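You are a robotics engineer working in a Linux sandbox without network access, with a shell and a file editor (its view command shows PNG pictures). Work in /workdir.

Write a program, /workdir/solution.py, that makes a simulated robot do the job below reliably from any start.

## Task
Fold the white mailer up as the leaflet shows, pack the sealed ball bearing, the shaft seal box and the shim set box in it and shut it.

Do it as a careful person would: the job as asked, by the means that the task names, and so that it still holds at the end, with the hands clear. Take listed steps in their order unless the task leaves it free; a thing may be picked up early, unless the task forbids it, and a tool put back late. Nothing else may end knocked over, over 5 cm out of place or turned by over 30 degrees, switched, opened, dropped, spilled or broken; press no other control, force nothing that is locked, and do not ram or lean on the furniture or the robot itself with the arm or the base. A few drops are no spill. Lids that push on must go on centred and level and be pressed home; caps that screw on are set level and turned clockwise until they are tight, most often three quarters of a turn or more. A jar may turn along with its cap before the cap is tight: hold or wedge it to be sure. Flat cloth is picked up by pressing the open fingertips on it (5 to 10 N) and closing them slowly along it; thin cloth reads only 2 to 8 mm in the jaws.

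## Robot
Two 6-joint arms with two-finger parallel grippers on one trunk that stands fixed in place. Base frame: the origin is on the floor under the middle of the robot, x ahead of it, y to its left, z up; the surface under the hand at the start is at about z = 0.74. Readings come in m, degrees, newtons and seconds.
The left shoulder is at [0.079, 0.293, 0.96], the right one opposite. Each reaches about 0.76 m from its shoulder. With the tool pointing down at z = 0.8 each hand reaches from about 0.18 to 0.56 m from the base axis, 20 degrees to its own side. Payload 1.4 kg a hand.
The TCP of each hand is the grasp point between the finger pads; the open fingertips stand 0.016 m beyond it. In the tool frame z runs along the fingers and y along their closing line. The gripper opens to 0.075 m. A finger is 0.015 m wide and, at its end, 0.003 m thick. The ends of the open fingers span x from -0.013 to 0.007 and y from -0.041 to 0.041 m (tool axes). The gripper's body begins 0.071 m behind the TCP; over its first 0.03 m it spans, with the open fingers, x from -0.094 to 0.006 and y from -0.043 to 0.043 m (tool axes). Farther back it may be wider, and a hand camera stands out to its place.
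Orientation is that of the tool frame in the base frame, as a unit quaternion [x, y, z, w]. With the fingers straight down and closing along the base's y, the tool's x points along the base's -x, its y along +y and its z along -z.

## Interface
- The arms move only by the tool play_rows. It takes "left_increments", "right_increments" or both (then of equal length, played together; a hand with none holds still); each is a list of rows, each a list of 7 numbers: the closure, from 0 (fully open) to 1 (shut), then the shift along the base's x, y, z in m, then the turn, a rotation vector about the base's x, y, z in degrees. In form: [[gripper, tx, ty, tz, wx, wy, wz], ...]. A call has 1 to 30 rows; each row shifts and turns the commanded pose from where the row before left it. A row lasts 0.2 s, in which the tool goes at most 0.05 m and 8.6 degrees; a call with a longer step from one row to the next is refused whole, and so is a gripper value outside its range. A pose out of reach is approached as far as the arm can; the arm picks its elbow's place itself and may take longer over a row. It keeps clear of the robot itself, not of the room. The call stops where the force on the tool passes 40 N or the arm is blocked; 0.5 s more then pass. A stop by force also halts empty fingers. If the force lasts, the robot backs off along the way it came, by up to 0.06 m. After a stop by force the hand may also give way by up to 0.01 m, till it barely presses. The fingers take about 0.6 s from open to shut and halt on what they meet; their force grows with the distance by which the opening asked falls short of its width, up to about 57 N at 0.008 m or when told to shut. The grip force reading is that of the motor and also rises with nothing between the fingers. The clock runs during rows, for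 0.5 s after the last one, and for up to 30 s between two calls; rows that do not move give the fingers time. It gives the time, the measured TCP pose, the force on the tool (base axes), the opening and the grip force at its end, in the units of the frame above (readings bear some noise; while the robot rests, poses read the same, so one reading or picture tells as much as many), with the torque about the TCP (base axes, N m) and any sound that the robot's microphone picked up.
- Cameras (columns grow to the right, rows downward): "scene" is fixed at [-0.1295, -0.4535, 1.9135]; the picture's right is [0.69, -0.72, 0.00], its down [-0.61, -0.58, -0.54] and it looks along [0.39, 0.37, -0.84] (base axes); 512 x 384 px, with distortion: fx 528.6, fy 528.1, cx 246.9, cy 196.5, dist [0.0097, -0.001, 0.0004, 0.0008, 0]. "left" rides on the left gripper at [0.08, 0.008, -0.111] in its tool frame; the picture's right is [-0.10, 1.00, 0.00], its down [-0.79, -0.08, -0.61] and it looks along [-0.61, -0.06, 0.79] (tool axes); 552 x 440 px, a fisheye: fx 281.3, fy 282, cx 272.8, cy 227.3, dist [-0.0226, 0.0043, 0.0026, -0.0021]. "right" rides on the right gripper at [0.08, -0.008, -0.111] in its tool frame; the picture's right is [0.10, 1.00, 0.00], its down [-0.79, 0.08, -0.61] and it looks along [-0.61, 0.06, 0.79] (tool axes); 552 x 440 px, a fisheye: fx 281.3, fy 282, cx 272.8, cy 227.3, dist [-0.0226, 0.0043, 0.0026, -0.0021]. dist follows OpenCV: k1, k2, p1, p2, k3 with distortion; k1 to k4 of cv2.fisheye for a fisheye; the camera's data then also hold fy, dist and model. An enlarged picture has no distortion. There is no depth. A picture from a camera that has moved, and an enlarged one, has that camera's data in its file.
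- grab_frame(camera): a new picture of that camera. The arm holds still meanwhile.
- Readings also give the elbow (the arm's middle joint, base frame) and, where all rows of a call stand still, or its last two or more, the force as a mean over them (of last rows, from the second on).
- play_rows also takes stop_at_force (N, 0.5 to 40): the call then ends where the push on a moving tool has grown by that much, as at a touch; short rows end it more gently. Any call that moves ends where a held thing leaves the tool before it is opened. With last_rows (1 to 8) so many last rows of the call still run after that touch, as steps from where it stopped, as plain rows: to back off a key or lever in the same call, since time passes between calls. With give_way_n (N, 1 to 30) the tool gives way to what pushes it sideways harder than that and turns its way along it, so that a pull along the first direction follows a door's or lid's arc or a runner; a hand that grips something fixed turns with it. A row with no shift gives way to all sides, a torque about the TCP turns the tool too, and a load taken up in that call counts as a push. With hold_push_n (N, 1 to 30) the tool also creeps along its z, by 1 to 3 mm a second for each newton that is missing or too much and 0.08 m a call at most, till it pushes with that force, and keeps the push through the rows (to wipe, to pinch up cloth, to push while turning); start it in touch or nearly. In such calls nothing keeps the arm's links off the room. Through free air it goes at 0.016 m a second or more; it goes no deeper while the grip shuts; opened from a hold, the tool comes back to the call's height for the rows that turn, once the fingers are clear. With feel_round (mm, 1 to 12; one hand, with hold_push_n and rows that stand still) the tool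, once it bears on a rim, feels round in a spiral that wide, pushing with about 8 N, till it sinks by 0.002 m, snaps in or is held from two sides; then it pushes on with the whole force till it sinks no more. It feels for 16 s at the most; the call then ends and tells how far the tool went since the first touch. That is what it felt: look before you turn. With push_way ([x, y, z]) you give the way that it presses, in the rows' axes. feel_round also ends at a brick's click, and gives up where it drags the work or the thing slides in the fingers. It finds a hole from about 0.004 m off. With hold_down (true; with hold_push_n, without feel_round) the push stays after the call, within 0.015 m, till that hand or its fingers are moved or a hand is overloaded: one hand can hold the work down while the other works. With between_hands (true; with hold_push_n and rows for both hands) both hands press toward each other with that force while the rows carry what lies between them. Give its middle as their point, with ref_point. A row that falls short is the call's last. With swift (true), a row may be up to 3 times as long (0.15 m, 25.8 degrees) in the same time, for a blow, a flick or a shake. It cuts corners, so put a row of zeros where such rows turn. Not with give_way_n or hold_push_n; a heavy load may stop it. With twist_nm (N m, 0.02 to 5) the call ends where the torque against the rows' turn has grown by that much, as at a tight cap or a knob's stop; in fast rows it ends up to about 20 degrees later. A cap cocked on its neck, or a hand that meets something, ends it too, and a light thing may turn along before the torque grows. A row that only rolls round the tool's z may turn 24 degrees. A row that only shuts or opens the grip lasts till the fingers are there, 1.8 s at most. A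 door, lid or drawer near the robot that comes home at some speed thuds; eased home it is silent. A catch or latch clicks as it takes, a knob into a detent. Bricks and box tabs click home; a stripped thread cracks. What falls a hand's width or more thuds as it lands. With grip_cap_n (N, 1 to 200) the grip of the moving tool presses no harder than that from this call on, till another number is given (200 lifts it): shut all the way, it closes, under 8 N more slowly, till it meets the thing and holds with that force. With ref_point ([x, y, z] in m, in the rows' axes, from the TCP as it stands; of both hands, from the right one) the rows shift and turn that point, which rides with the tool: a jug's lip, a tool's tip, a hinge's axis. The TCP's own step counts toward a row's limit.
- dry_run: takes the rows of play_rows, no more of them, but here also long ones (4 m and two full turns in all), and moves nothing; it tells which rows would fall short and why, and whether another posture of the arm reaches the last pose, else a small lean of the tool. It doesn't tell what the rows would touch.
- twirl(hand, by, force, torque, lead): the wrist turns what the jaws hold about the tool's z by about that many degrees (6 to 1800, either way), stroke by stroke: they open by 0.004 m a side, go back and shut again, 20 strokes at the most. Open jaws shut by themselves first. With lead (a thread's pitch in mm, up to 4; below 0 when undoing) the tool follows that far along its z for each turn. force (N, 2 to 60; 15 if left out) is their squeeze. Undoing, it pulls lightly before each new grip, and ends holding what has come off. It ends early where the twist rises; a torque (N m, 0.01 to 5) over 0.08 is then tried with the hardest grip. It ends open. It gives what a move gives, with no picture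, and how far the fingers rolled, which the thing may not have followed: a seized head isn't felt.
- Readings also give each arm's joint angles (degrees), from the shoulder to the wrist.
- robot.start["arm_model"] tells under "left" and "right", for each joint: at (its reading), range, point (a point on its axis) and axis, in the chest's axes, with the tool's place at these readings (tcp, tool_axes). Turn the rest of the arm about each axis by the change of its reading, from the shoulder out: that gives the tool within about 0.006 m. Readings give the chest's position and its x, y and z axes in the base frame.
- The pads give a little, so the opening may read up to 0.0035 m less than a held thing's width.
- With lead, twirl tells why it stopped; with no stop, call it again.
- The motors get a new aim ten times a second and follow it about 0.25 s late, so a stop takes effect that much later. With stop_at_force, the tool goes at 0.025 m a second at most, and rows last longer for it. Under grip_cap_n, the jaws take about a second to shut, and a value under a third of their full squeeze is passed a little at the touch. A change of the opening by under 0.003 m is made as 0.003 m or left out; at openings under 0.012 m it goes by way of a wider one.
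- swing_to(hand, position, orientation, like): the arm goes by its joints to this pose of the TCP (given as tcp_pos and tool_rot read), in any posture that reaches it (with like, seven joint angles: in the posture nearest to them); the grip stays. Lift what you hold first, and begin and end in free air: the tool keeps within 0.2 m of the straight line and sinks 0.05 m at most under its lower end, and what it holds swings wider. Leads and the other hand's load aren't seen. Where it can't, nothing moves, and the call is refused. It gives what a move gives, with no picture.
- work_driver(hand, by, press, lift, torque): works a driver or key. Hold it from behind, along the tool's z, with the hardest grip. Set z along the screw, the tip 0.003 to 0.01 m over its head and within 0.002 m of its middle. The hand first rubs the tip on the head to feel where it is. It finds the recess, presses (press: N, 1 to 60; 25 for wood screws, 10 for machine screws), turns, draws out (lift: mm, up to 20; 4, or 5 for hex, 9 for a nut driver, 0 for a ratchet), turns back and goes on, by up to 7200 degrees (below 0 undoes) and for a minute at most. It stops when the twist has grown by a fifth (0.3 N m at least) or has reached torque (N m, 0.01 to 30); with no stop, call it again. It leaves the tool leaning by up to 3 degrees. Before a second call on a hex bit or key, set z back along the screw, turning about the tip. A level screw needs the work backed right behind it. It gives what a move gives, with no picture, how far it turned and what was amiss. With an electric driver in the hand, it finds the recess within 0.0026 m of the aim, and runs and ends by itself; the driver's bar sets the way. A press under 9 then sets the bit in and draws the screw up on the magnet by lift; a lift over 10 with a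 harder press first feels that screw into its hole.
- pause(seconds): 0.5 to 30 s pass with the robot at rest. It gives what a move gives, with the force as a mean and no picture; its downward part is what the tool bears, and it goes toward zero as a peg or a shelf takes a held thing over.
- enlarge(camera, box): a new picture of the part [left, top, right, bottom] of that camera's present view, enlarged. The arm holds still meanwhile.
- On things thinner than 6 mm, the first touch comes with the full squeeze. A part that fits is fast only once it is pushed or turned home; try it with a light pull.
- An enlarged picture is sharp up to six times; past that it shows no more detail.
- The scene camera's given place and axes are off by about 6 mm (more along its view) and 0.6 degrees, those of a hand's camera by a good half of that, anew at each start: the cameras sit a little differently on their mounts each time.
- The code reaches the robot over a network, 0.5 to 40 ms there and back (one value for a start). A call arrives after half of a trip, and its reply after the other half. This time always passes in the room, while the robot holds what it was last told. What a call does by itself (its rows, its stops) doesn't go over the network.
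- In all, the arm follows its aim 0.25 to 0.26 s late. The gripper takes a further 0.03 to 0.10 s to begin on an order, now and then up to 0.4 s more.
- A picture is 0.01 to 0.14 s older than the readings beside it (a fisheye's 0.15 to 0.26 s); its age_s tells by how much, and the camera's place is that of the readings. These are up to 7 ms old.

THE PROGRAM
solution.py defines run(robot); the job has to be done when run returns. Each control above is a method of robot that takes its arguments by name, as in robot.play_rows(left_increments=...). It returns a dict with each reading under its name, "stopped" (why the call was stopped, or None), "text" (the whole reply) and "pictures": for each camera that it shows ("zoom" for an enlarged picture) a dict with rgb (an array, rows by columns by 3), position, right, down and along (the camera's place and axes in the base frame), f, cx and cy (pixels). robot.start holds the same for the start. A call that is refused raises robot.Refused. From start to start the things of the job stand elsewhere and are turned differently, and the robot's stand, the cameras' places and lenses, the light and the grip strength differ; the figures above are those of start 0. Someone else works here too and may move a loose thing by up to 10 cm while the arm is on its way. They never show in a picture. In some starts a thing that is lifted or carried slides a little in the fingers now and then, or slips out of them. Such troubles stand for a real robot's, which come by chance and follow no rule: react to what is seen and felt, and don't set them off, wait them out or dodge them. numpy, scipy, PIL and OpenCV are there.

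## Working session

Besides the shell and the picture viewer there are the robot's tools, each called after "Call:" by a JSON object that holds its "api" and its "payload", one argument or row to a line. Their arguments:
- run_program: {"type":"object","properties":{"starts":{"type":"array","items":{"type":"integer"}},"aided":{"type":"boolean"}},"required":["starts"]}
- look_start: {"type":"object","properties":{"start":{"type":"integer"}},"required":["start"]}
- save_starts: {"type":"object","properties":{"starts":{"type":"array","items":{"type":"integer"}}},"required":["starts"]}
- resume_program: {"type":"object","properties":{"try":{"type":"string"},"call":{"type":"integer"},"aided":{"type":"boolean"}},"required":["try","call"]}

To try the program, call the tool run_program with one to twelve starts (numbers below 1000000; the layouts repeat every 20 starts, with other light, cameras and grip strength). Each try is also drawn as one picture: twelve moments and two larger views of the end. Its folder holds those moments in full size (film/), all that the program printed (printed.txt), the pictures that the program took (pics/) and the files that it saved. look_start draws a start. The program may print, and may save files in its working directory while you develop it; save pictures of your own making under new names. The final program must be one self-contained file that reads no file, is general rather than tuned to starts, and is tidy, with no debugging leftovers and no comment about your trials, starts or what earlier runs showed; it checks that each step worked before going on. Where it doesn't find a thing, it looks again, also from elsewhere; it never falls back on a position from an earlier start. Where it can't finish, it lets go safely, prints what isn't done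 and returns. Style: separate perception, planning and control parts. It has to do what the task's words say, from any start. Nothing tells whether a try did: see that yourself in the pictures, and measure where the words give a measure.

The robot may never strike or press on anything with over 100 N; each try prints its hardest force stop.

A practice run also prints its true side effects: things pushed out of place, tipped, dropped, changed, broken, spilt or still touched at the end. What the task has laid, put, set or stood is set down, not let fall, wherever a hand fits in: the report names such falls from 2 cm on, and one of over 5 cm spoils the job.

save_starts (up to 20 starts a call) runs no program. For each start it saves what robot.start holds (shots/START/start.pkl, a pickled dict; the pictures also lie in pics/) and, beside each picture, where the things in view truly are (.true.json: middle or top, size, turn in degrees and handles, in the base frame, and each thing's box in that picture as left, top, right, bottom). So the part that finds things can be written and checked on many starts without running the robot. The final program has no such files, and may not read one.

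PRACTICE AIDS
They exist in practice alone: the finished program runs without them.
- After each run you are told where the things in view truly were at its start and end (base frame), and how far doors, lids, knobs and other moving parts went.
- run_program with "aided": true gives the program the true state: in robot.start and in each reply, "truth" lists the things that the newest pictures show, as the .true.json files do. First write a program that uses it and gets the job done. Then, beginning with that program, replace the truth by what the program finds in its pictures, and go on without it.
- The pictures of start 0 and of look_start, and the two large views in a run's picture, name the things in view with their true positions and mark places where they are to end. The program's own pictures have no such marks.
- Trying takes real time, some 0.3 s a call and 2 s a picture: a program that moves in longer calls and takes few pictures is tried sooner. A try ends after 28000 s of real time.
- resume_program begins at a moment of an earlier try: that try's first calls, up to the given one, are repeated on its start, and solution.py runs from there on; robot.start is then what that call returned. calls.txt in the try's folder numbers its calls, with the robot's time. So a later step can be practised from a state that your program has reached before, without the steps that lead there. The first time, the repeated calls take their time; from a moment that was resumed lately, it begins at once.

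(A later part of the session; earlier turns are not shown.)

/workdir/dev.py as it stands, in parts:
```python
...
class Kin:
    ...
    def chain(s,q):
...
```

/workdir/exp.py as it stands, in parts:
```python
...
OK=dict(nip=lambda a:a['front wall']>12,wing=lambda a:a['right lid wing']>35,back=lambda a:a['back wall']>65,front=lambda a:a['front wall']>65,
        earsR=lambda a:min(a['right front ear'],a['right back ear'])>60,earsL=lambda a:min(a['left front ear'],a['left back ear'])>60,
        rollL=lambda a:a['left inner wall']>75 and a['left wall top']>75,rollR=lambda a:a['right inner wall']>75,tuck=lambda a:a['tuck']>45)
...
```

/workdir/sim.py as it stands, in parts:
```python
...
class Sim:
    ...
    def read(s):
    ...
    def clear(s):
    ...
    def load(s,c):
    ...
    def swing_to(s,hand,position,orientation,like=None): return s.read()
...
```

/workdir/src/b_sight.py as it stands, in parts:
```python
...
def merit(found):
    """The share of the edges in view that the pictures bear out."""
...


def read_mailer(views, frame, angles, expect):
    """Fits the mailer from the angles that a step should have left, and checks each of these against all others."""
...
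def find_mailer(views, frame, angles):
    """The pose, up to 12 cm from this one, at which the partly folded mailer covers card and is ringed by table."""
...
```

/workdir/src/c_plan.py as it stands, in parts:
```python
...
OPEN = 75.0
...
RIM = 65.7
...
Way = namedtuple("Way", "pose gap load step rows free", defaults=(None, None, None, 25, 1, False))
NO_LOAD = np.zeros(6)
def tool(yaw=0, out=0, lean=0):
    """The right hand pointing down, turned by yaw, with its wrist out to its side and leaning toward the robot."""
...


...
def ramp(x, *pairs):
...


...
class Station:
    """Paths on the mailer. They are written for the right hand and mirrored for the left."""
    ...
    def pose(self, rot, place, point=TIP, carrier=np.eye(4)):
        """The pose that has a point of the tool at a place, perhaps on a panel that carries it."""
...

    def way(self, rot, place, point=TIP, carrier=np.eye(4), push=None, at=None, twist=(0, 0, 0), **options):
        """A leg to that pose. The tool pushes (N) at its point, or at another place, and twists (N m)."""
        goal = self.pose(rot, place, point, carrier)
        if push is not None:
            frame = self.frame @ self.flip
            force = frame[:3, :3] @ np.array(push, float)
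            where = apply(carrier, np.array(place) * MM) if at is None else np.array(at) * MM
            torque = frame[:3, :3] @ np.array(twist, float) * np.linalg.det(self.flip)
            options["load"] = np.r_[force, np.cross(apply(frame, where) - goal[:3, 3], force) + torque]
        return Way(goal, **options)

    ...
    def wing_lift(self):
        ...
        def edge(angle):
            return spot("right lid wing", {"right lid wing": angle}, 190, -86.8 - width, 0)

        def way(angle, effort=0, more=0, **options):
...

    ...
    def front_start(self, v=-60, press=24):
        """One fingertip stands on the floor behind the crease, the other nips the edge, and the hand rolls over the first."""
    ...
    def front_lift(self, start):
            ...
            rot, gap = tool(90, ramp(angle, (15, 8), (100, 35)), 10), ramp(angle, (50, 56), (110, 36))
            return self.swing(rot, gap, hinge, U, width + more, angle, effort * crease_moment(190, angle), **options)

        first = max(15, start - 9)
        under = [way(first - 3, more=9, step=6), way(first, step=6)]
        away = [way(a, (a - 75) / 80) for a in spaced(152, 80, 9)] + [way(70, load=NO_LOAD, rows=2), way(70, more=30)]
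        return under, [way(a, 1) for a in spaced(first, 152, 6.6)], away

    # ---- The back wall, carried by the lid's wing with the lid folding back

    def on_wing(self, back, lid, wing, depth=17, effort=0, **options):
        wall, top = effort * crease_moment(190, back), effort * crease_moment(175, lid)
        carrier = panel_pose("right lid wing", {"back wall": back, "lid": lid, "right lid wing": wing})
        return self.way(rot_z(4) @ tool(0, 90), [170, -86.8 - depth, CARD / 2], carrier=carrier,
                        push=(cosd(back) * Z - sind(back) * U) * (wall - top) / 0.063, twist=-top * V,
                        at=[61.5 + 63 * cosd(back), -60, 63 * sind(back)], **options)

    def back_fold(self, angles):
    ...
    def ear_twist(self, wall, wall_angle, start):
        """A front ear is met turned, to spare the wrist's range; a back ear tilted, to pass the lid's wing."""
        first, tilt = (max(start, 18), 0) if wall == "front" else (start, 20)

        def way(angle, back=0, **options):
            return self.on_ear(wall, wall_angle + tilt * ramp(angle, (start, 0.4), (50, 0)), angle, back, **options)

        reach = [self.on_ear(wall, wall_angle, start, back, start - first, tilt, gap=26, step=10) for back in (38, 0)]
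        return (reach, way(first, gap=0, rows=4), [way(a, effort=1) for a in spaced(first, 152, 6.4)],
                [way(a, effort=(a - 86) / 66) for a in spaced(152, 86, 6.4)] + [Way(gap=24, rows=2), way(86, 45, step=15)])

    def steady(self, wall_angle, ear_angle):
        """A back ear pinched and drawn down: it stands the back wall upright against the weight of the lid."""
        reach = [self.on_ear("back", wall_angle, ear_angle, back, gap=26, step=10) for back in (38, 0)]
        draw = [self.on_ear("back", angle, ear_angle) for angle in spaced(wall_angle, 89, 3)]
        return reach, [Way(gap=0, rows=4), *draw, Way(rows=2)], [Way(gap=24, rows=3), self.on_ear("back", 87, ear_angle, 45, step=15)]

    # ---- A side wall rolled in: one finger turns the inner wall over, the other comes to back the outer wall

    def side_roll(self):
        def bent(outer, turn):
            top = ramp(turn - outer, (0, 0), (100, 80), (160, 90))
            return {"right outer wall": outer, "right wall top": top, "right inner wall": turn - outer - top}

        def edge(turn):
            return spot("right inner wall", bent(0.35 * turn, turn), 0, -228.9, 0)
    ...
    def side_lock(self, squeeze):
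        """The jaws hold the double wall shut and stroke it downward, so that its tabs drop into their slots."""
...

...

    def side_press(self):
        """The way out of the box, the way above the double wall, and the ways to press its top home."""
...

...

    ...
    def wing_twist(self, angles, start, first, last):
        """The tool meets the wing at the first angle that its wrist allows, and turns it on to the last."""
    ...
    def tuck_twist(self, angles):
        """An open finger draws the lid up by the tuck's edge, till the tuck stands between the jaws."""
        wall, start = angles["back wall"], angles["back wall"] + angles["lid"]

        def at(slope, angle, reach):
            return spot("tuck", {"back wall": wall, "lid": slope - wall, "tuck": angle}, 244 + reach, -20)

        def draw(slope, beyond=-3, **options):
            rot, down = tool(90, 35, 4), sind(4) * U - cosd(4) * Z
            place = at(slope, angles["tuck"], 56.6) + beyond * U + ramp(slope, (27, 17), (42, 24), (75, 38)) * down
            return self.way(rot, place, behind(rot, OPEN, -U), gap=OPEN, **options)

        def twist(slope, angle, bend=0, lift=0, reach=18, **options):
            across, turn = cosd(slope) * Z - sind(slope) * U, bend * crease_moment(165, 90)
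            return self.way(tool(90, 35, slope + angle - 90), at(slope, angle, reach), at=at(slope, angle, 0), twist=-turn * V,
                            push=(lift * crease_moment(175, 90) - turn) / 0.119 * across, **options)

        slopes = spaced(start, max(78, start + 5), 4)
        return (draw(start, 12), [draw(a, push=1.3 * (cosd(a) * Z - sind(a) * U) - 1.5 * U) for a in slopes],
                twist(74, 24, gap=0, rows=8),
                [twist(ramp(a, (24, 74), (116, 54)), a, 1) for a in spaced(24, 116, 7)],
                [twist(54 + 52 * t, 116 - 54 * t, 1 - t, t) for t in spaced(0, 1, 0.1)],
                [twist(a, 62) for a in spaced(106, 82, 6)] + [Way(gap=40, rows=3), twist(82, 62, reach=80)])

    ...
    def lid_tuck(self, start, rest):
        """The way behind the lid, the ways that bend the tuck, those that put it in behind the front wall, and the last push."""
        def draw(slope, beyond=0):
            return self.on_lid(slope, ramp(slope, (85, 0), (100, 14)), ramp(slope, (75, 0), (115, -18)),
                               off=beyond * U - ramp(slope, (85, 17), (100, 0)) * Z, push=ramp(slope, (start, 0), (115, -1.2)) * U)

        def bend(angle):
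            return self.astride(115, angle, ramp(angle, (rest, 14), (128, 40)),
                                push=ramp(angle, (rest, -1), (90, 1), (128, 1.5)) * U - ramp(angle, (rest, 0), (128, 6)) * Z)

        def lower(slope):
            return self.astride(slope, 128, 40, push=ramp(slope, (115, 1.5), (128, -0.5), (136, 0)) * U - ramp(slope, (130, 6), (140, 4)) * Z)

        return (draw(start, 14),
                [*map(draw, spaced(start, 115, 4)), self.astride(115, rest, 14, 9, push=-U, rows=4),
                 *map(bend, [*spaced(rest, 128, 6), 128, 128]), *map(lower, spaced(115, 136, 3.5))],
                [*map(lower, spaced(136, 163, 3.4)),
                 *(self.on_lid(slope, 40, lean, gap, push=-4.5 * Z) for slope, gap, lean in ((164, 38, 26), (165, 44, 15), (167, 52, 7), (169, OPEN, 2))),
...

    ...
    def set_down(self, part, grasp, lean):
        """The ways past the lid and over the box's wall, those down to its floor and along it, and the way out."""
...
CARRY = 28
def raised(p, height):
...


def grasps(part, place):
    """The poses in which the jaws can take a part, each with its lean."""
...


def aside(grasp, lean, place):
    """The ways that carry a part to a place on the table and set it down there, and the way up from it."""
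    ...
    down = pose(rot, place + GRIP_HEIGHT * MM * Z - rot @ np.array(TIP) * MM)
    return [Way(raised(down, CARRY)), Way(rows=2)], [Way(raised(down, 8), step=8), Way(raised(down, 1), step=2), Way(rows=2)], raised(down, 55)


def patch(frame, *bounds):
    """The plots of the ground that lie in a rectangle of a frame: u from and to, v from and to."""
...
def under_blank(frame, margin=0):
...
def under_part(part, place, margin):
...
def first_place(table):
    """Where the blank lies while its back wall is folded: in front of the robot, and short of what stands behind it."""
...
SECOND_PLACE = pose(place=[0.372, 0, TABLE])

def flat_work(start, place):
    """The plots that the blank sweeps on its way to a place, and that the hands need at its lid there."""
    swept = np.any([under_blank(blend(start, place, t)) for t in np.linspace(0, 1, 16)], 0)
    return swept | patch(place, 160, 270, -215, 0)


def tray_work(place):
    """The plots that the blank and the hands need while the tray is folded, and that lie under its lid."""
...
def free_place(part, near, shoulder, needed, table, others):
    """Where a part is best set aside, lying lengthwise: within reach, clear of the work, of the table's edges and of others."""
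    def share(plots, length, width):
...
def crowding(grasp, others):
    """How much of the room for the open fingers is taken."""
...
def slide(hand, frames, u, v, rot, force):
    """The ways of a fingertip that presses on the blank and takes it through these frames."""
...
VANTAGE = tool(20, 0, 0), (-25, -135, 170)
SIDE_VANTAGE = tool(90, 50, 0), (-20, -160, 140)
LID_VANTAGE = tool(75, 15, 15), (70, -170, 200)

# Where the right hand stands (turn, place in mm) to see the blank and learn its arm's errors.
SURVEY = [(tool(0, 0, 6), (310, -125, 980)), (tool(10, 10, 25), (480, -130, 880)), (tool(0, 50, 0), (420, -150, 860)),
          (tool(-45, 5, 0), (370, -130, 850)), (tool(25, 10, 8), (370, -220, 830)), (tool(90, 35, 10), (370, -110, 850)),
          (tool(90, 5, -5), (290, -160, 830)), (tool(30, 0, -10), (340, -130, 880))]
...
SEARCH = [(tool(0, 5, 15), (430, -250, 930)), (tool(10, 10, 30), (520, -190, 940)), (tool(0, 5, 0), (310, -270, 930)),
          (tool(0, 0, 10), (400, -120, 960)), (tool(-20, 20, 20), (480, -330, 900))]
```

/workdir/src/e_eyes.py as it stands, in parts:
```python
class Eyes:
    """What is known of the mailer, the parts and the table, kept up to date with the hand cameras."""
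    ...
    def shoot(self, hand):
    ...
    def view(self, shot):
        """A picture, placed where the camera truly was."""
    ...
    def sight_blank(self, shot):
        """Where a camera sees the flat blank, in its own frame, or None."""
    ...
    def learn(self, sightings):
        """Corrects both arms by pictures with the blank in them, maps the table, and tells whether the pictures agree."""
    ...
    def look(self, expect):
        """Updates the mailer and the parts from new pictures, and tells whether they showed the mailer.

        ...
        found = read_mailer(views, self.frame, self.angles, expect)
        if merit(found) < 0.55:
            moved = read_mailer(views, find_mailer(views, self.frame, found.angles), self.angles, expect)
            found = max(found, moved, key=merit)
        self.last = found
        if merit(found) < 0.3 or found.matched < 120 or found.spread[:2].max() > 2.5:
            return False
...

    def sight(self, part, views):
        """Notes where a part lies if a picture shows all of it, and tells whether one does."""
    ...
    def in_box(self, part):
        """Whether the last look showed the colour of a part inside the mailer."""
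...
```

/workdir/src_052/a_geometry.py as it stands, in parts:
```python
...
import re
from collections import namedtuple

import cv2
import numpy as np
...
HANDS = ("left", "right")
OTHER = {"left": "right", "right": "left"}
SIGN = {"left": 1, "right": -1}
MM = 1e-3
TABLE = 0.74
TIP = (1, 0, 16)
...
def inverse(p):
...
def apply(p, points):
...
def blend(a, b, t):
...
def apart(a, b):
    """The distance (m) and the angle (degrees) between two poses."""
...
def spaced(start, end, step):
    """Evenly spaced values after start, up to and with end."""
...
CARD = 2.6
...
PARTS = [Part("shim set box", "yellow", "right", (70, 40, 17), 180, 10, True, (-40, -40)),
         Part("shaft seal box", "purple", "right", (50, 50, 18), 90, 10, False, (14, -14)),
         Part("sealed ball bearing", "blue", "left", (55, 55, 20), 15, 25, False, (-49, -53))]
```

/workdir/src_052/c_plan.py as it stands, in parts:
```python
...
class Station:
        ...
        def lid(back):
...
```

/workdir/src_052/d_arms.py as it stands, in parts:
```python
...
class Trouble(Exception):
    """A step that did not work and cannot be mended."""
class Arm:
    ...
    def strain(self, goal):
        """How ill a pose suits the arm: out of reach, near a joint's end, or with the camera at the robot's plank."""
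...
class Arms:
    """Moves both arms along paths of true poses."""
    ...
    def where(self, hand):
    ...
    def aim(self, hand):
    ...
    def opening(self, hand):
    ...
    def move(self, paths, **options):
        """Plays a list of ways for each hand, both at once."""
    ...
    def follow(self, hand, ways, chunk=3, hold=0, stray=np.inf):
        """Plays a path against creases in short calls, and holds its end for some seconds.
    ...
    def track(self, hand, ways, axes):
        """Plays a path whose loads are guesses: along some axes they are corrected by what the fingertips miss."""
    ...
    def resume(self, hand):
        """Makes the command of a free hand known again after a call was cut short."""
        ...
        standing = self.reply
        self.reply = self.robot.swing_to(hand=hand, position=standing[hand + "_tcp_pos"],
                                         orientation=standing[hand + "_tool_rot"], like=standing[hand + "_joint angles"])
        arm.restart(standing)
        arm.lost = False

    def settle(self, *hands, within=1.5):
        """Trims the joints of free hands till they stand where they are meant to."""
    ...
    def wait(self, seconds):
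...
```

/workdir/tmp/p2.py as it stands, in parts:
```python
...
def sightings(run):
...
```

View /workdir/tmp/a.png

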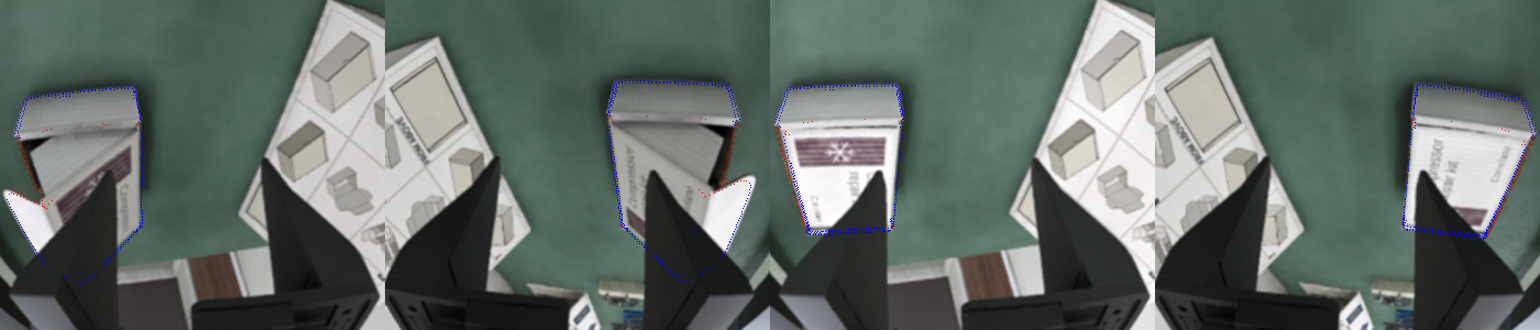

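```bash
cd /workdir && python3 - <<'E'
p='src/e_eyes.py'; s=open(p).read()
s=s.replace('''        if merit(found) < 0.55:
            moved = read_mailer(views, find_mailer(views, self.frame, found.angles), self.angles, expect)
            found = max(found, moved, key=merit)
''','''        frame = self.frame
        for _ in range(3):
            if merit(found) < 0.25:
                frame = find_mailer(views, frame, {**self.angles, **expect})
                found = max(found, read_mailer(views, frame, self.angles, expect), key=merit)
''').replace("merit(found) < 0.3 or","merit(found) < 0.2 or")
open(p,'w').write(s)
p='src/c_plan.py'; s=open(p).read()
s=s.replace("SIDE_VANTAGE = tool(90, 50, 0), (-20, -160, 140)\n","").replace("LID_VANTAGE = tool(75, 15, 15), (70, -170, 200)\n","LID_VANTAGE = tool(75, 15, 15), (70, -170, 200)\nSHUT_VANTAGE = tool(85, 32, 5), (-15, -150, 190)\n")
open(p,'w').write(s)
p='src/d_arms.py'; s=open(p).read()
s=s.replace('''        self.reply = self.robot.swing_to(hand=hand, position=standing[hand + "_tcp_pos"],
                                         orientation=standing[hand + "_tool_rot"], like=standing[hand + "_joint angles"])
''','''        try:
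            self.reply = self.robot.swing_to(hand=hand, position=standing[hand + "_tcp_pos"],
                                             orientation=standing[hand + "_tool_rot"], like=standing[hand + "_joint angles"])
        except self.robot.Refused:
            return
''').rstrip()+'\n'
open(p,'w').write(s)
E
cat > src/f_job.py <<'E'


PARK = {hand: Station(np.eye(4), hand).pose(tool(30, 10), [330, -240, 960]) for hand in HANDS}
SLANT = tool(90, 30)
SET_TIME = 6
NIP = 15
HIGH = 170
FULL_GRIP = 200
TRIES = 3


class Hands:
    """Moves that all steps of the job share."""

    def __init__(self, arms, eyes):
        self.arms = arms
        self.eyes = eyes

    def station(self, hand):
        return Station(self.eyes.frame, hand)

    def route(self, hand, way, height=105):
        """The ways up from where the hand is, across above that height (mm) and down to a pose."""
        level = TABLE + height * MM
        up, over = self.arms.aim(hand).copy(), way.pose.copy()
        for p in (up, over):
            p[2, 3] += max(0, level - apply(p, np.array(TIP) * MM)[2])
        ease = [Way(pose(place=[0, 0, min(rest, over[2, 3] - way.pose[2, 3])]) @ way.pose, step=step)
                for rest, step in ((0.025, 25), (0.008, 10), (0, 4))]
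        return [Way(up, load=NO_LOAD), Way(over, gap=way.gap, free=True, step=40), *ease, Way(rows=2)]

    def travel(self, ways, height=105):
        """Brings free hands to the ends of these ways, and goes on once if the move is cut short."""
        for _ in range(2):
            arrived = self.arms.move({hand: self.route(hand, way, height) for hand, way in ways.items()})
            for hand in ways:
                self.arms.resume(hand)
            if arrived:
                return

    def go(self, ways, height=105):
        self.travel(ways, height)
        self.arms.settle(*ways)

    def park(self, *hands):
        self.travel({hand: Way(PARK[hand]) for hand in hands})

    def hold(self, hand, u, v, rot=SLANT, force=18, brace=0 * Z, other=None, height=105, z=CARD):
        """Presses the card down with one hand, while the other goes to its own start."""
        above, press = self.station(hand).hold(u, v, rot, force, brace, z)
        self.go({hand: above, **({OTHER[hand]: other} if other else {})}, height)
        self.arms.move({hand: press})

    def hold_rim(self, hand, other, height):
        self.hold(hand, -45, -84, tool(0, 55), 12, other=other, height=height, z=RIM - 2)

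    def let_go(self, *hands):
        self.arms.move({hand: [Way(load=NO_LOAD, rows=3), Way(raised(self.arms.aim(hand), 15), step=8)] for hand in hands})

    def drop_card(self, hand):
        """Opens the jaws a little and draws the fingers back along themselves."""
        back = self.arms.where(hand) @ pose(place=-45 * MM * Z)
        self.arms.move({hand: [Way(self.arms.where(hand), load=NO_LOAD, rows=2), Way(gap=30, rows=3), Way(back, step=12)]})

    def pinch(self, hand, way):
        """Shuts the jaws, and tells whether they have card between them."""
        self.arms.move({hand: [way]}, grip_cap_n=FULL_GRIP)
        return 0.9 < self.arms.opening(hand) < 7

    def inspect(self, expect={}, vantage=None):
        """Looks at the mailer with both hands, if need be again from higher up."""
        rot, place = vantage or (VANTAGE if self.eyes.angles["right outer wall"] < 45 else LID_VANTAGE)
        for shift in ((0, 0, 0), (20, 0, 70), (-20, -40, 50)):
            self.travel({hand: self.station(hand).way(rot, np.add(place, shift), gap=OPEN) for hand in HANDS})
            if self.eyes.look(expect):
                return
        raise Trouble("the mailer was lost from sight")

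    def repeat(self, step, least, *names):
        """Does a step till some panels rest at that angle or more."""
        for _ in range(TRIES):
            if min(self.eyes.angles[name] for name in names) < least:
                step()
        for name in names:
            if self.eyes.angles[name] < least:
                raise Trouble(f"the {name} would not stay folded")

    def withdraw(self):
        """Takes the load off both hands, opens them and lifts them clear."""
        self.arms.move({hand: [Way(self.arms.where(hand), load=NO_LOAD, rows=2), Way(gap=max(30, self.arms.opening(hand) + 8), rows=3)]
                        for hand in HANDS}, grip_cap_n=FULL_GRIP)
        self.travel({hand: Way(PARK[hand], gap=OPEN) for hand in HANDS}, 220)


class Packer(Hands):
    """Finds the parts, sets them aside and packs them."""

    def search(self, part):
        """Looks over the table with both hands till one sees the part."""
        for rot, place in SEARCH:
            self.travel({hand: Station(np.eye(4), hand).way(rot, place, gap=OPEN) for hand in HANDS}, HIGH)
            if any(self.eyes.sight(part, [self.eyes.view(self.eyes.shoot(hand))]) for hand in (part.hand, OTHER[part.hand])):
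                return
        raise Trouble(f"the {part.name} is nowhere to be seen")

    def holds(self, part):
        return abs(self.arms.opening(part.hand) - part.size[1] + 1) < 5

    def pick(self, part):
        """Takes a part up, after a last look from right above it, and tells the grasp and its lean."""
        hand, arm = part.hand, self.arms.arm[part.hand]
        self.park(OTHER[hand])
        for _ in range(6):
            if part not in self.eyes.parts:
                self.search(part)
            others = self.eyes.others(part)
            guess, lean = min(grasps(part, self.eyes.parts.pop(part)),
                              key=lambda found: arm.strain(found[0]) + found[1] / 100 + crowding(found[0], others) / 5)
            self.go({hand: Way(raised(guess, 55), gap=OPEN)}, HIGH)
            if not self.eyes.sight(part, [self.eyes.view(self.eyes.shoot(hand))]):
                continue
            grasp = min((found[0] for found in grasps(part, self.eyes.parts[part])), key=lambda p: apart(p, guess)[1])
            if apart(grasp, guess)[0] > 20 * MM or apart(grasp, guess)[1] > 15:
                continue
            self.arms.move({hand: [Way(raised(grasp, 22), step=12), Way(grasp, step=6), Way(rows=2)]})
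            self.arms.settle(hand, within=2)
            self.arms.move({hand: [Way(gap=0), Way(rows=6)]}, grip_cap_n=part.squeeze)
            if self.holds(part) and self.carry(part, [Way(raised(grasp, CARRY), step=10)]):
                del self.eyes.parts[part]
                return grasp, lean
            self.arms.move({hand: [Way(gap=OPEN, rows=3), Way(raised(grasp, 55))]})
        raise Trouble(f"the {part.name} could not be picked up")

    def carry(self, part, ways):
        """Moves a part, and tells whether it is still in the jaws."""
        self.arms.move({part.hand: ways}, carrying=True)
        return self.holds(part)

    def put(self, part, over, down, up):
        """Carries a part over a place, sets it down and leaves it, and tells whether it stayed in the jaws till then."""
        if not self.carry(part, over):
            return False
        self.arms.settle(part.hand, within=2)
        self.carry(part, down)
        self.arms.move({part.hand: [Way(gap=part.size[1] + 10), Way(rows=3), up]})
        return True

    def make_room(self, needed):
        """Sets aside the parts that lie on these plots of the table."""
        for part in PARTS:
            shoulder = self.arms.arm[part.hand].chain.points[0]
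            for _ in range(TRIES):
                if part not in self.eyes.parts:
                    self.search(part)
                if not (under_part(part, self.eyes.parts[part], 2) & needed).any():
                    break
                grasp, lean = self.pick(part)
                place = free_place(part, grasp[:3, 3], shoulder, needed, self.eyes.table, self.eyes.others(part))
                if self.put(part, *aside(lean, place)):
                    self.eyes.sight(part, [self.eyes.view(self.eyes.shoot(part.hand))])

    def pack(self, part):
        """Sets a part down in the box. One that slips out on the way is looked for and taken again."""
        for _ in range(4):
            self.put(part, *self.station(part.hand).set_down(part, *self.pick(part)))
            self.inspect()
            if self.eyes.in_box(part):
                self.eyes.packed.add(part)
                self.eyes.parts.pop(part, None)
                return
        raise Trouble(f"the {part.name} could not be packed")


class Tray(Hands):
    """Lays the blank out and folds it into an open tray."""

    def survey(self):
        """Finds the blank, and looks at it from several sides to learn the arms' errors."""
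        for height in (0, 30, 60):
            self.eyes.frame, sightings = None, []
            for rot, place in SURVEY:
                shift = pose(place=[0, 0 if self.eyes.frame is None else 0.6 * self.eyes.frame[1, 3], height * MM])
                self.arms.move({hand: [Way(Station(shift, hand).pose(rot, place), gap=OPEN, free=True, step=40), Way(rows=3)]
                                for hand in HANDS})
                for hand in HANDS:
                    self.arms.resume(hand)
                    shot = self.eyes.shoot(hand)
                    sightings.append((shot, self.eyes.sight_blank(shot)))
            if self.eyes.learn(sightings):
                return
        raise Trouble("the blank was not seen well enough")

    def bring(self, goal, spots):
        for _ in range(TRIES + 1):
            distance, angle = apart(self.eyes.frame, goal)
            if distance < 9 * MM and angle < 3.5:
                return
            self.drag(goal, spots)
        raise Trouble("the blank would not slide into place")

    def drag(self, goal, spots):
        """Slides the blank to a pose under a fingertip of each hand, on the spot that suits its arm."""
        start = self.eyes.frame
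        distance, angle = apart(start, goal)
        frames = [blend(start, goal, t) for t in (0, *spaced(0, 1, 1 / max(3, distance / 0.012, angle / 3)))]
        chosen = {hand: min(((*place, tool(yaw), 5) for place in spots for yaw in (-20, 20, 60)),
                            key=lambda hold: sum(self.arms.arm[hand].strain(Station(frame, hand).hold(*hold)[0].pose)
                                                 for frame in (start, goal))) for hand in HANDS}
        holds = {hand: self.station(hand).hold(*chosen[hand]) for hand in HANDS}
        self.go({hand: holds[hand][0] for hand in HANDS})
        self.arms.move({hand: holds[hand][1] for hand in HANDS})
        self.arms.move({hand: slide(hand, frames, *chosen[hand]) for hand in HANDS})
        self.let_go(*HANDS)
        self.eyes.frame = goal
        self.inspect()

    def pry(self, hand, plan):
        """Pries a flat panel up, and tells whether it came. A finger that has lost the edge shoots ahead, and tries again."""
        beside, bear, rise, off = plan
        for _ in range(TRIES):
            self.arms.move({hand: bear})
            if self.arms.follow(hand, rise, stray=12):
                self.arms.move({hand: off})
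                return True
            self.arms.move({hand: [Way(raised(self.arms.aim(hand), 20), load=NO_LOAD, rows=3)]})
            self.go({hand: beside}, 30)
        return False

    def raise_wing(self):
        """Stands the lid's right wing up as a handle."""
        pry, under, over, away = self.station("right").wing_lift()
        lifted = self.eyes.angles["right lid wing"] > 16
        self.hold("left", 185, -60, tool(90, 38, 10), 17, 2.5 * V, under[0] if lifted else pry[0], 60)
        if lifted or self.pry("right", pry):
            self.arms.move({"right": under})
            self.arms.follow("right", over)
            self.arms.move({"right": away})
        self.let_go("left")
        self.inspect({"right lid wing": 52})

    def fold_back_wall(self, hand="right"):
        self.repeat(self.raise_wing, 28 if self.eyes.angles["back wall"] < 20 else 0, "right lid wing")
        reach, over, away = self.station(hand).back_fold(self.eyes.angles)
        self.hold(OTHER[hand], -18, -45, tool(90, 30, 10), other=reach[0], height=60)
        self.arms.move({hand: reach[1:]})
        self.arms.settle(hand)
        if self.pinch(hand, Way(gap=0, rows=3)) and self.arms.follow(hand, over, hold=SET_TIME):
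            self.arms.move({hand: away})
        else:
            self.drop_card(hand)
        self.let_go(OTHER[hand])
        self.inspect({"back wall": 77, "lid": -60, "right lid wing": 42, "left back ear": -10, "right back ear": -10})

    def start_front_wall(self, hand="right"):
        above, stand, nip, roll, off = self.station(hand).front_start()
        self.park(OTHER[hand])
        self.go({hand: above}, 60)
        self.arms.move({hand: stand})
        self.arms.move({hand: nip}, grip_cap_n=NIP)
        self.arms.move({hand: roll})
        self.arms.move({hand: off})
        self.inspect({"front wall": 19})

    def fold_front_wall(self, hand="right"):
        self.repeat(self.start_front_wall, 12, "front wall")
        under, over, away = self.station(hand).front_lift(self.eyes.angles["front wall"])
        self.hold(OTHER[hand], 20, -50, tool(90, 36), 23, -1.5 * U, under[0], 60)
        self.arms.move({hand: under[1:]}, grip_cap_n=FULL_GRIP)
        self.arms.follow(hand, over, hold=SET_TIME)
        self.arms.move({hand: away})
        self.let_go(OTHER[hand])
        self.inspect({"front wall": 85, "left front ear": -10, "right front ear": -10})

    def fold_ears(self, hand):
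        angles = self.eyes.angles
        self.hold(OTHER[hand], 0, -195, tool(-10), 10)
        for wall in ("front", "back"):
            if angles[f"{hand} {wall} ear"] >= 72:
                continue
            reach, pinch, over, away = self.station(hand).ear_twist(wall, angles[wall + " wall"], angles[f"{hand} {wall} ear"])
            self.go({hand: reach[0]}, 85)
            self.arms.move({hand: reach[1:]})
            if self.pinch(hand, pinch):
                self.arms.follow(hand, over, 8, 2)
                self.arms.move({hand: away})
            else:
                self.drop_card(hand)
        self.let_go(OTHER[hand])
        self.inspect({f"{hand} {wall} ear": 85 for wall in ("front", "back")})

    def roll_side(self, hand):
        """Rolls a side wall in over its ears. For the first one, the other hand stands the back wall upright."""
        other, angles = OTHER[hand], self.eyes.angles
        pry, under, rise, sink, home = self.station(hand).side_roll()
        self.hold(other, 0, -45, SLANT, 20, 2.5 * V, pry[0])
        if not self.pry(hand, pry):
            self.let_go(other)
            self.inspect()
            return
        self.arms.move({hand: under})
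        self.arms.follow(hand, rise)
        self.let_go(other)
        reach, draw, away = self.station(other).steady(angles["back wall"], angles[other + " back ear"])
        first = angles[other + " outer wall"] < 45
        if first:
            self.go({other: reach[0]}, 85)
            self.arms.move({other: reach[1:] + draw})
        self.arms.follow(hand, sink)
        self.arms.move({hand: home})
        self.lock_side(hand)
        if first:
            self.arms.move({other: away})
        self.press_side(hand)

    def lock_side(self, hand):
        for squeeze in (7.5, 10, 7.5, 13):
            clicks = self.arms.clicks
            tip = apply(inverse(self.eyes.frame) @ self.arms.where(hand), np.array(TIP) * MM)
            self.eyes.frame = self.eyes.frame @ pose(place=[0, tip[1] - SIGN[hand] * 95 * MM, 0])
            rise, shut, stroke = self.station(hand).side_lock(squeeze)
            self.arms.move({hand: rise})
            self.arms.move({hand: shut}, grip_cap_n=squeeze)
            self.arms.move({hand: stroke})
            if self.arms.clicks > clicks:
                return
        raise Trouble(f"the tabs of the {hand} wall would not click home")

    def press_side(self, hand):
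        out, above, press = self.station(hand).side_press()
        self.arms.move({hand: out})
        self.park(OTHER[hand])
        self.go({hand: above}, 80)
        self.arms.move({hand: press}, grip_cap_n=FULL_GRIP)
        self.let_go(hand)
        self.eyes.angles.update({f"{hand} {name}": 90 for name in ("outer wall", "wall top", "inner wall", "front ear", "back ear")})
        self.inspect({"front wall": 89, "back wall": 89})


class Lid(Hands):
    """Folds the lid's wings and its tuck, and shuts it."""

    def twist_wing(self, side):
        """The hand on the wing's side can turn it only so far; the other hand does the rest."""
        name = side + " lid wing"
        hand, first, last, time = (side, 20, 136, 2) if self.eyes.angles[name] < 62 else (OTHER[side], 84, 147, SET_TIME)
        reach, pinch, over, away = self.station(side).wing_twist(self.eyes.angles, self.eyes.angles[name], first, last)
        self.park(OTHER[hand])
        self.go({hand: reach[0]}, HIGH)
        self.arms.move({hand: reach[1:]})
        if self.pinch(hand, pinch):
            self.arms.move({hand: over})
            self.arms.wait(time)
            self.arms.move({hand: away})
        else:
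            self.drop_card(hand)
        self.inspect({name: round(0.58 * last), "lid": -60})

    def twist_tuck(self, hand="right"):
        beyond, draw, pinch, over, away = self.station(hand).tuck_twist(self.eyes.angles)
        self.hold_rim(OTHER[hand], beyond, HIGH)
        self.arms.move({hand: draw})
        if self.pinch(hand, pinch):
            self.arms.move({hand: over})
            self.arms.move({hand: away})
        else:
            self.drop_card(hand)
        self.let_go(OTHER[hand])
        self.inspect({"lid": -14, "tuck": 60})

    def shut(self, hand="right"):
        other, angles = OTHER[hand], self.eyes.angles
        beyond, bend, enter, home = self.station(hand).lid_tuck(angles["back wall"] + angles["lid"], angles["tuck"])
        self.hold_rim(other, beyond, 240)
        self.arms.track(hand, bend, [0, 2])
        self.let_go(other)
        self.arms.move({other: [self.station(other).way(*SHUT_VANTAGE, gap=OPEN)]})
        self.arms.track(hand, enter, [2])
        self.arms.move({hand: home})
        self.arms.wait(SET_TIME)
        self.let_go(hand)
        self.eyes.angles.update({side + " lid wing": 89 for side in HANDS})
        self.inspect({"lid": 88, "tuck": 78}, SHUT_VANTAGE)


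class Job(Packer, Tray, Lid):
    """The steps of the leaflet, with the packing before the lid."""

    def lay_out(self):
        place = first_place(self.eyes.table)
        self.make_room(flat_work(self.eyes.frame, place) | tray_work(SECOND_PLACE))
        self.inspect()
        self.bring(place, [(-10, -140), (45, -140), (95, -122)])

    def move_on(self):
        self.make_room(flat_work(self.eyes.frame, SECOND_PLACE, False) | tray_work(SECOND_PLACE))
        self.bring(SECOND_PLACE, [(-10, -140)])

    def steps(self):
        def fold(what, step, least, *names):
            return "fold " + what, partial(self.repeat, step, least, *names)

        return [("find the blank", self.survey), ("lay it out", self.lay_out),
                fold("the back wall", self.fold_back_wall, 66, "back wall"), ("move it on", self.move_on),
                fold("the front wall", self.fold_front_wall, 72, "front wall"),
                *(fold(f"the {side} ears", partial(self.fold_ears, side), 72, side + " front ear", side + " back ear") for side in HANDS[::-1]),
                *(fold(f"the {side} wall", partial(self.roll_side, side), 80, side + " inner wall") for side in HANDS),
                *(("pack the " + part.name, partial(self.pack, part)) for part in PARTS),
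                *(fold(f"the {side} wing", partial(self.twist_wing, side), 82, side + " lid wing") for side in HANDS),
                fold("the tuck", self.twist_tuck, 45, "tuck"), fold("the lid shut", self.shut, 81, "lid")]


def run(robot):
    arms = Arms(robot)
    job = Job(arms, Eyes(arms))
    steps = job.steps()
    try:
        while steps:
            steps[0][1]()
            del steps[0]
        print("The mailer is packed and shut.")
    except (Trouble, robot.Refused) as trouble:
        print(f"Stopped, as {trouble}. Not done: " + ", ".join(name for name, _ in steps) + ".")
    job.withdraw()
E
python3 - <<'E'
p='/workdir/src/c_plan.py'; s=open(p).read()
s=s.replace("def aside(grasp, lean, place):","def aside(lean, place):").replace("Way(rows=2)], raised(down, 55)","Way(rows=2)], Way(raised(down, 55))")
s=s.replace('''def flat_work(start, place):
    """The plots that the blank sweeps on its way to a place, and that the hands need at its lid there."""
    swept = np.any([under_blank(blend(start, place, t)) for t in np.linspace(0, 1, 16)], 0)
    return swept | patch(place, 160, 270, -215, 0)
''','''def swept(start, place):
    """The plots that the blank passes on its way to a place."""
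    return np.any([under_blank(blend(start, place, t)) for t in np.linspace(0, 1, 16)], 0)


def wing_work(place):
    """The plots that the right hand needs at the lid's wing."""
    return patch(place, 160, 270, -215, 0)
''')
s=s.replace('''                [twist(ramp(a, (24, 74), (116, 54)), a, 1) for a in spaced(24, 116, 7)],
                [twist(54 + 52 * t, 116 - 54 * t, 1 - t, t) for t in spaced(0, 1, 0.1)],
''','''                [twist(ramp(a, (24, 74), (116, 54)), a, 1) for a in spaced(24, 116, 7)] + [Way(rows=7)]
                + [twist(54 + 52 * t, 116 - 54 * t, 1 - t, t) for t in spaced(0, 1, 0.1)] + [Way(rows=10)],
''')
open(p,'w').write(s)
p='/workdir/src/f_job.py'; s=open(p).read()
s=s.replace("self.make_room(flat_work(self.eyes.frame, place) | tray_work(SECOND_PLACE))","self.make_room(swept(self.eyes.frame, place) | wing_work(place) | tray_work(SECOND_PLACE))").replace("flat_work(self.eyes.frame, SECOND_PLACE, False)","swept(self.eyes.frame, SECOND_PLACE)")
open(p,'w').write(s)
p='/workdir/src/a_geometry.py'; s=open(p).read()
s=s.replace("from collections import namedtuple\n","from collections import namedtuple\nfrom functools import partial\n")
open(p,'w').write(s)
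E
python3 - <<'E'
import pickle,glob
# openings at pinches in real runs
for r in ('036_start11','036_start6','049_start11','050_start11','047_start11'):
    st,log=pickle.load(open(f'/workdir/runs/{r}/log.pkl','rb')); out=[]
    for l in log:
        if l[0]=='move' and l[2]=='play_rows':
            for h in ('left','right'):
                rows=l[4].get(h+'_increments')
                if rows and rows[-1][0]==1 and rows[0][0]<1: out.append(f"{l[1][h+'_gripper_width']*1e3:.1f}")
    print(r,*out)
E
```

```text
036_start11 0.0 0.0 0.0 0.0 2.2 0.0 0.0 64.5 0.0 0.0 2.0 2.0 0.0 2.2 2.2 0.0 0.0 0.0 0.0
036_start6 0.0 0.0 0.0 0.0 2.2 0.0 0.0 62.9 0.0 0.0 2.2 2.2 0.0 2.2 2.2 0.0 0.0 0.0
049_start11 2.2 2.2
050_start11 0.0 2.6 0.0 0.0
047_start11 0.0 0.0 0.0
```

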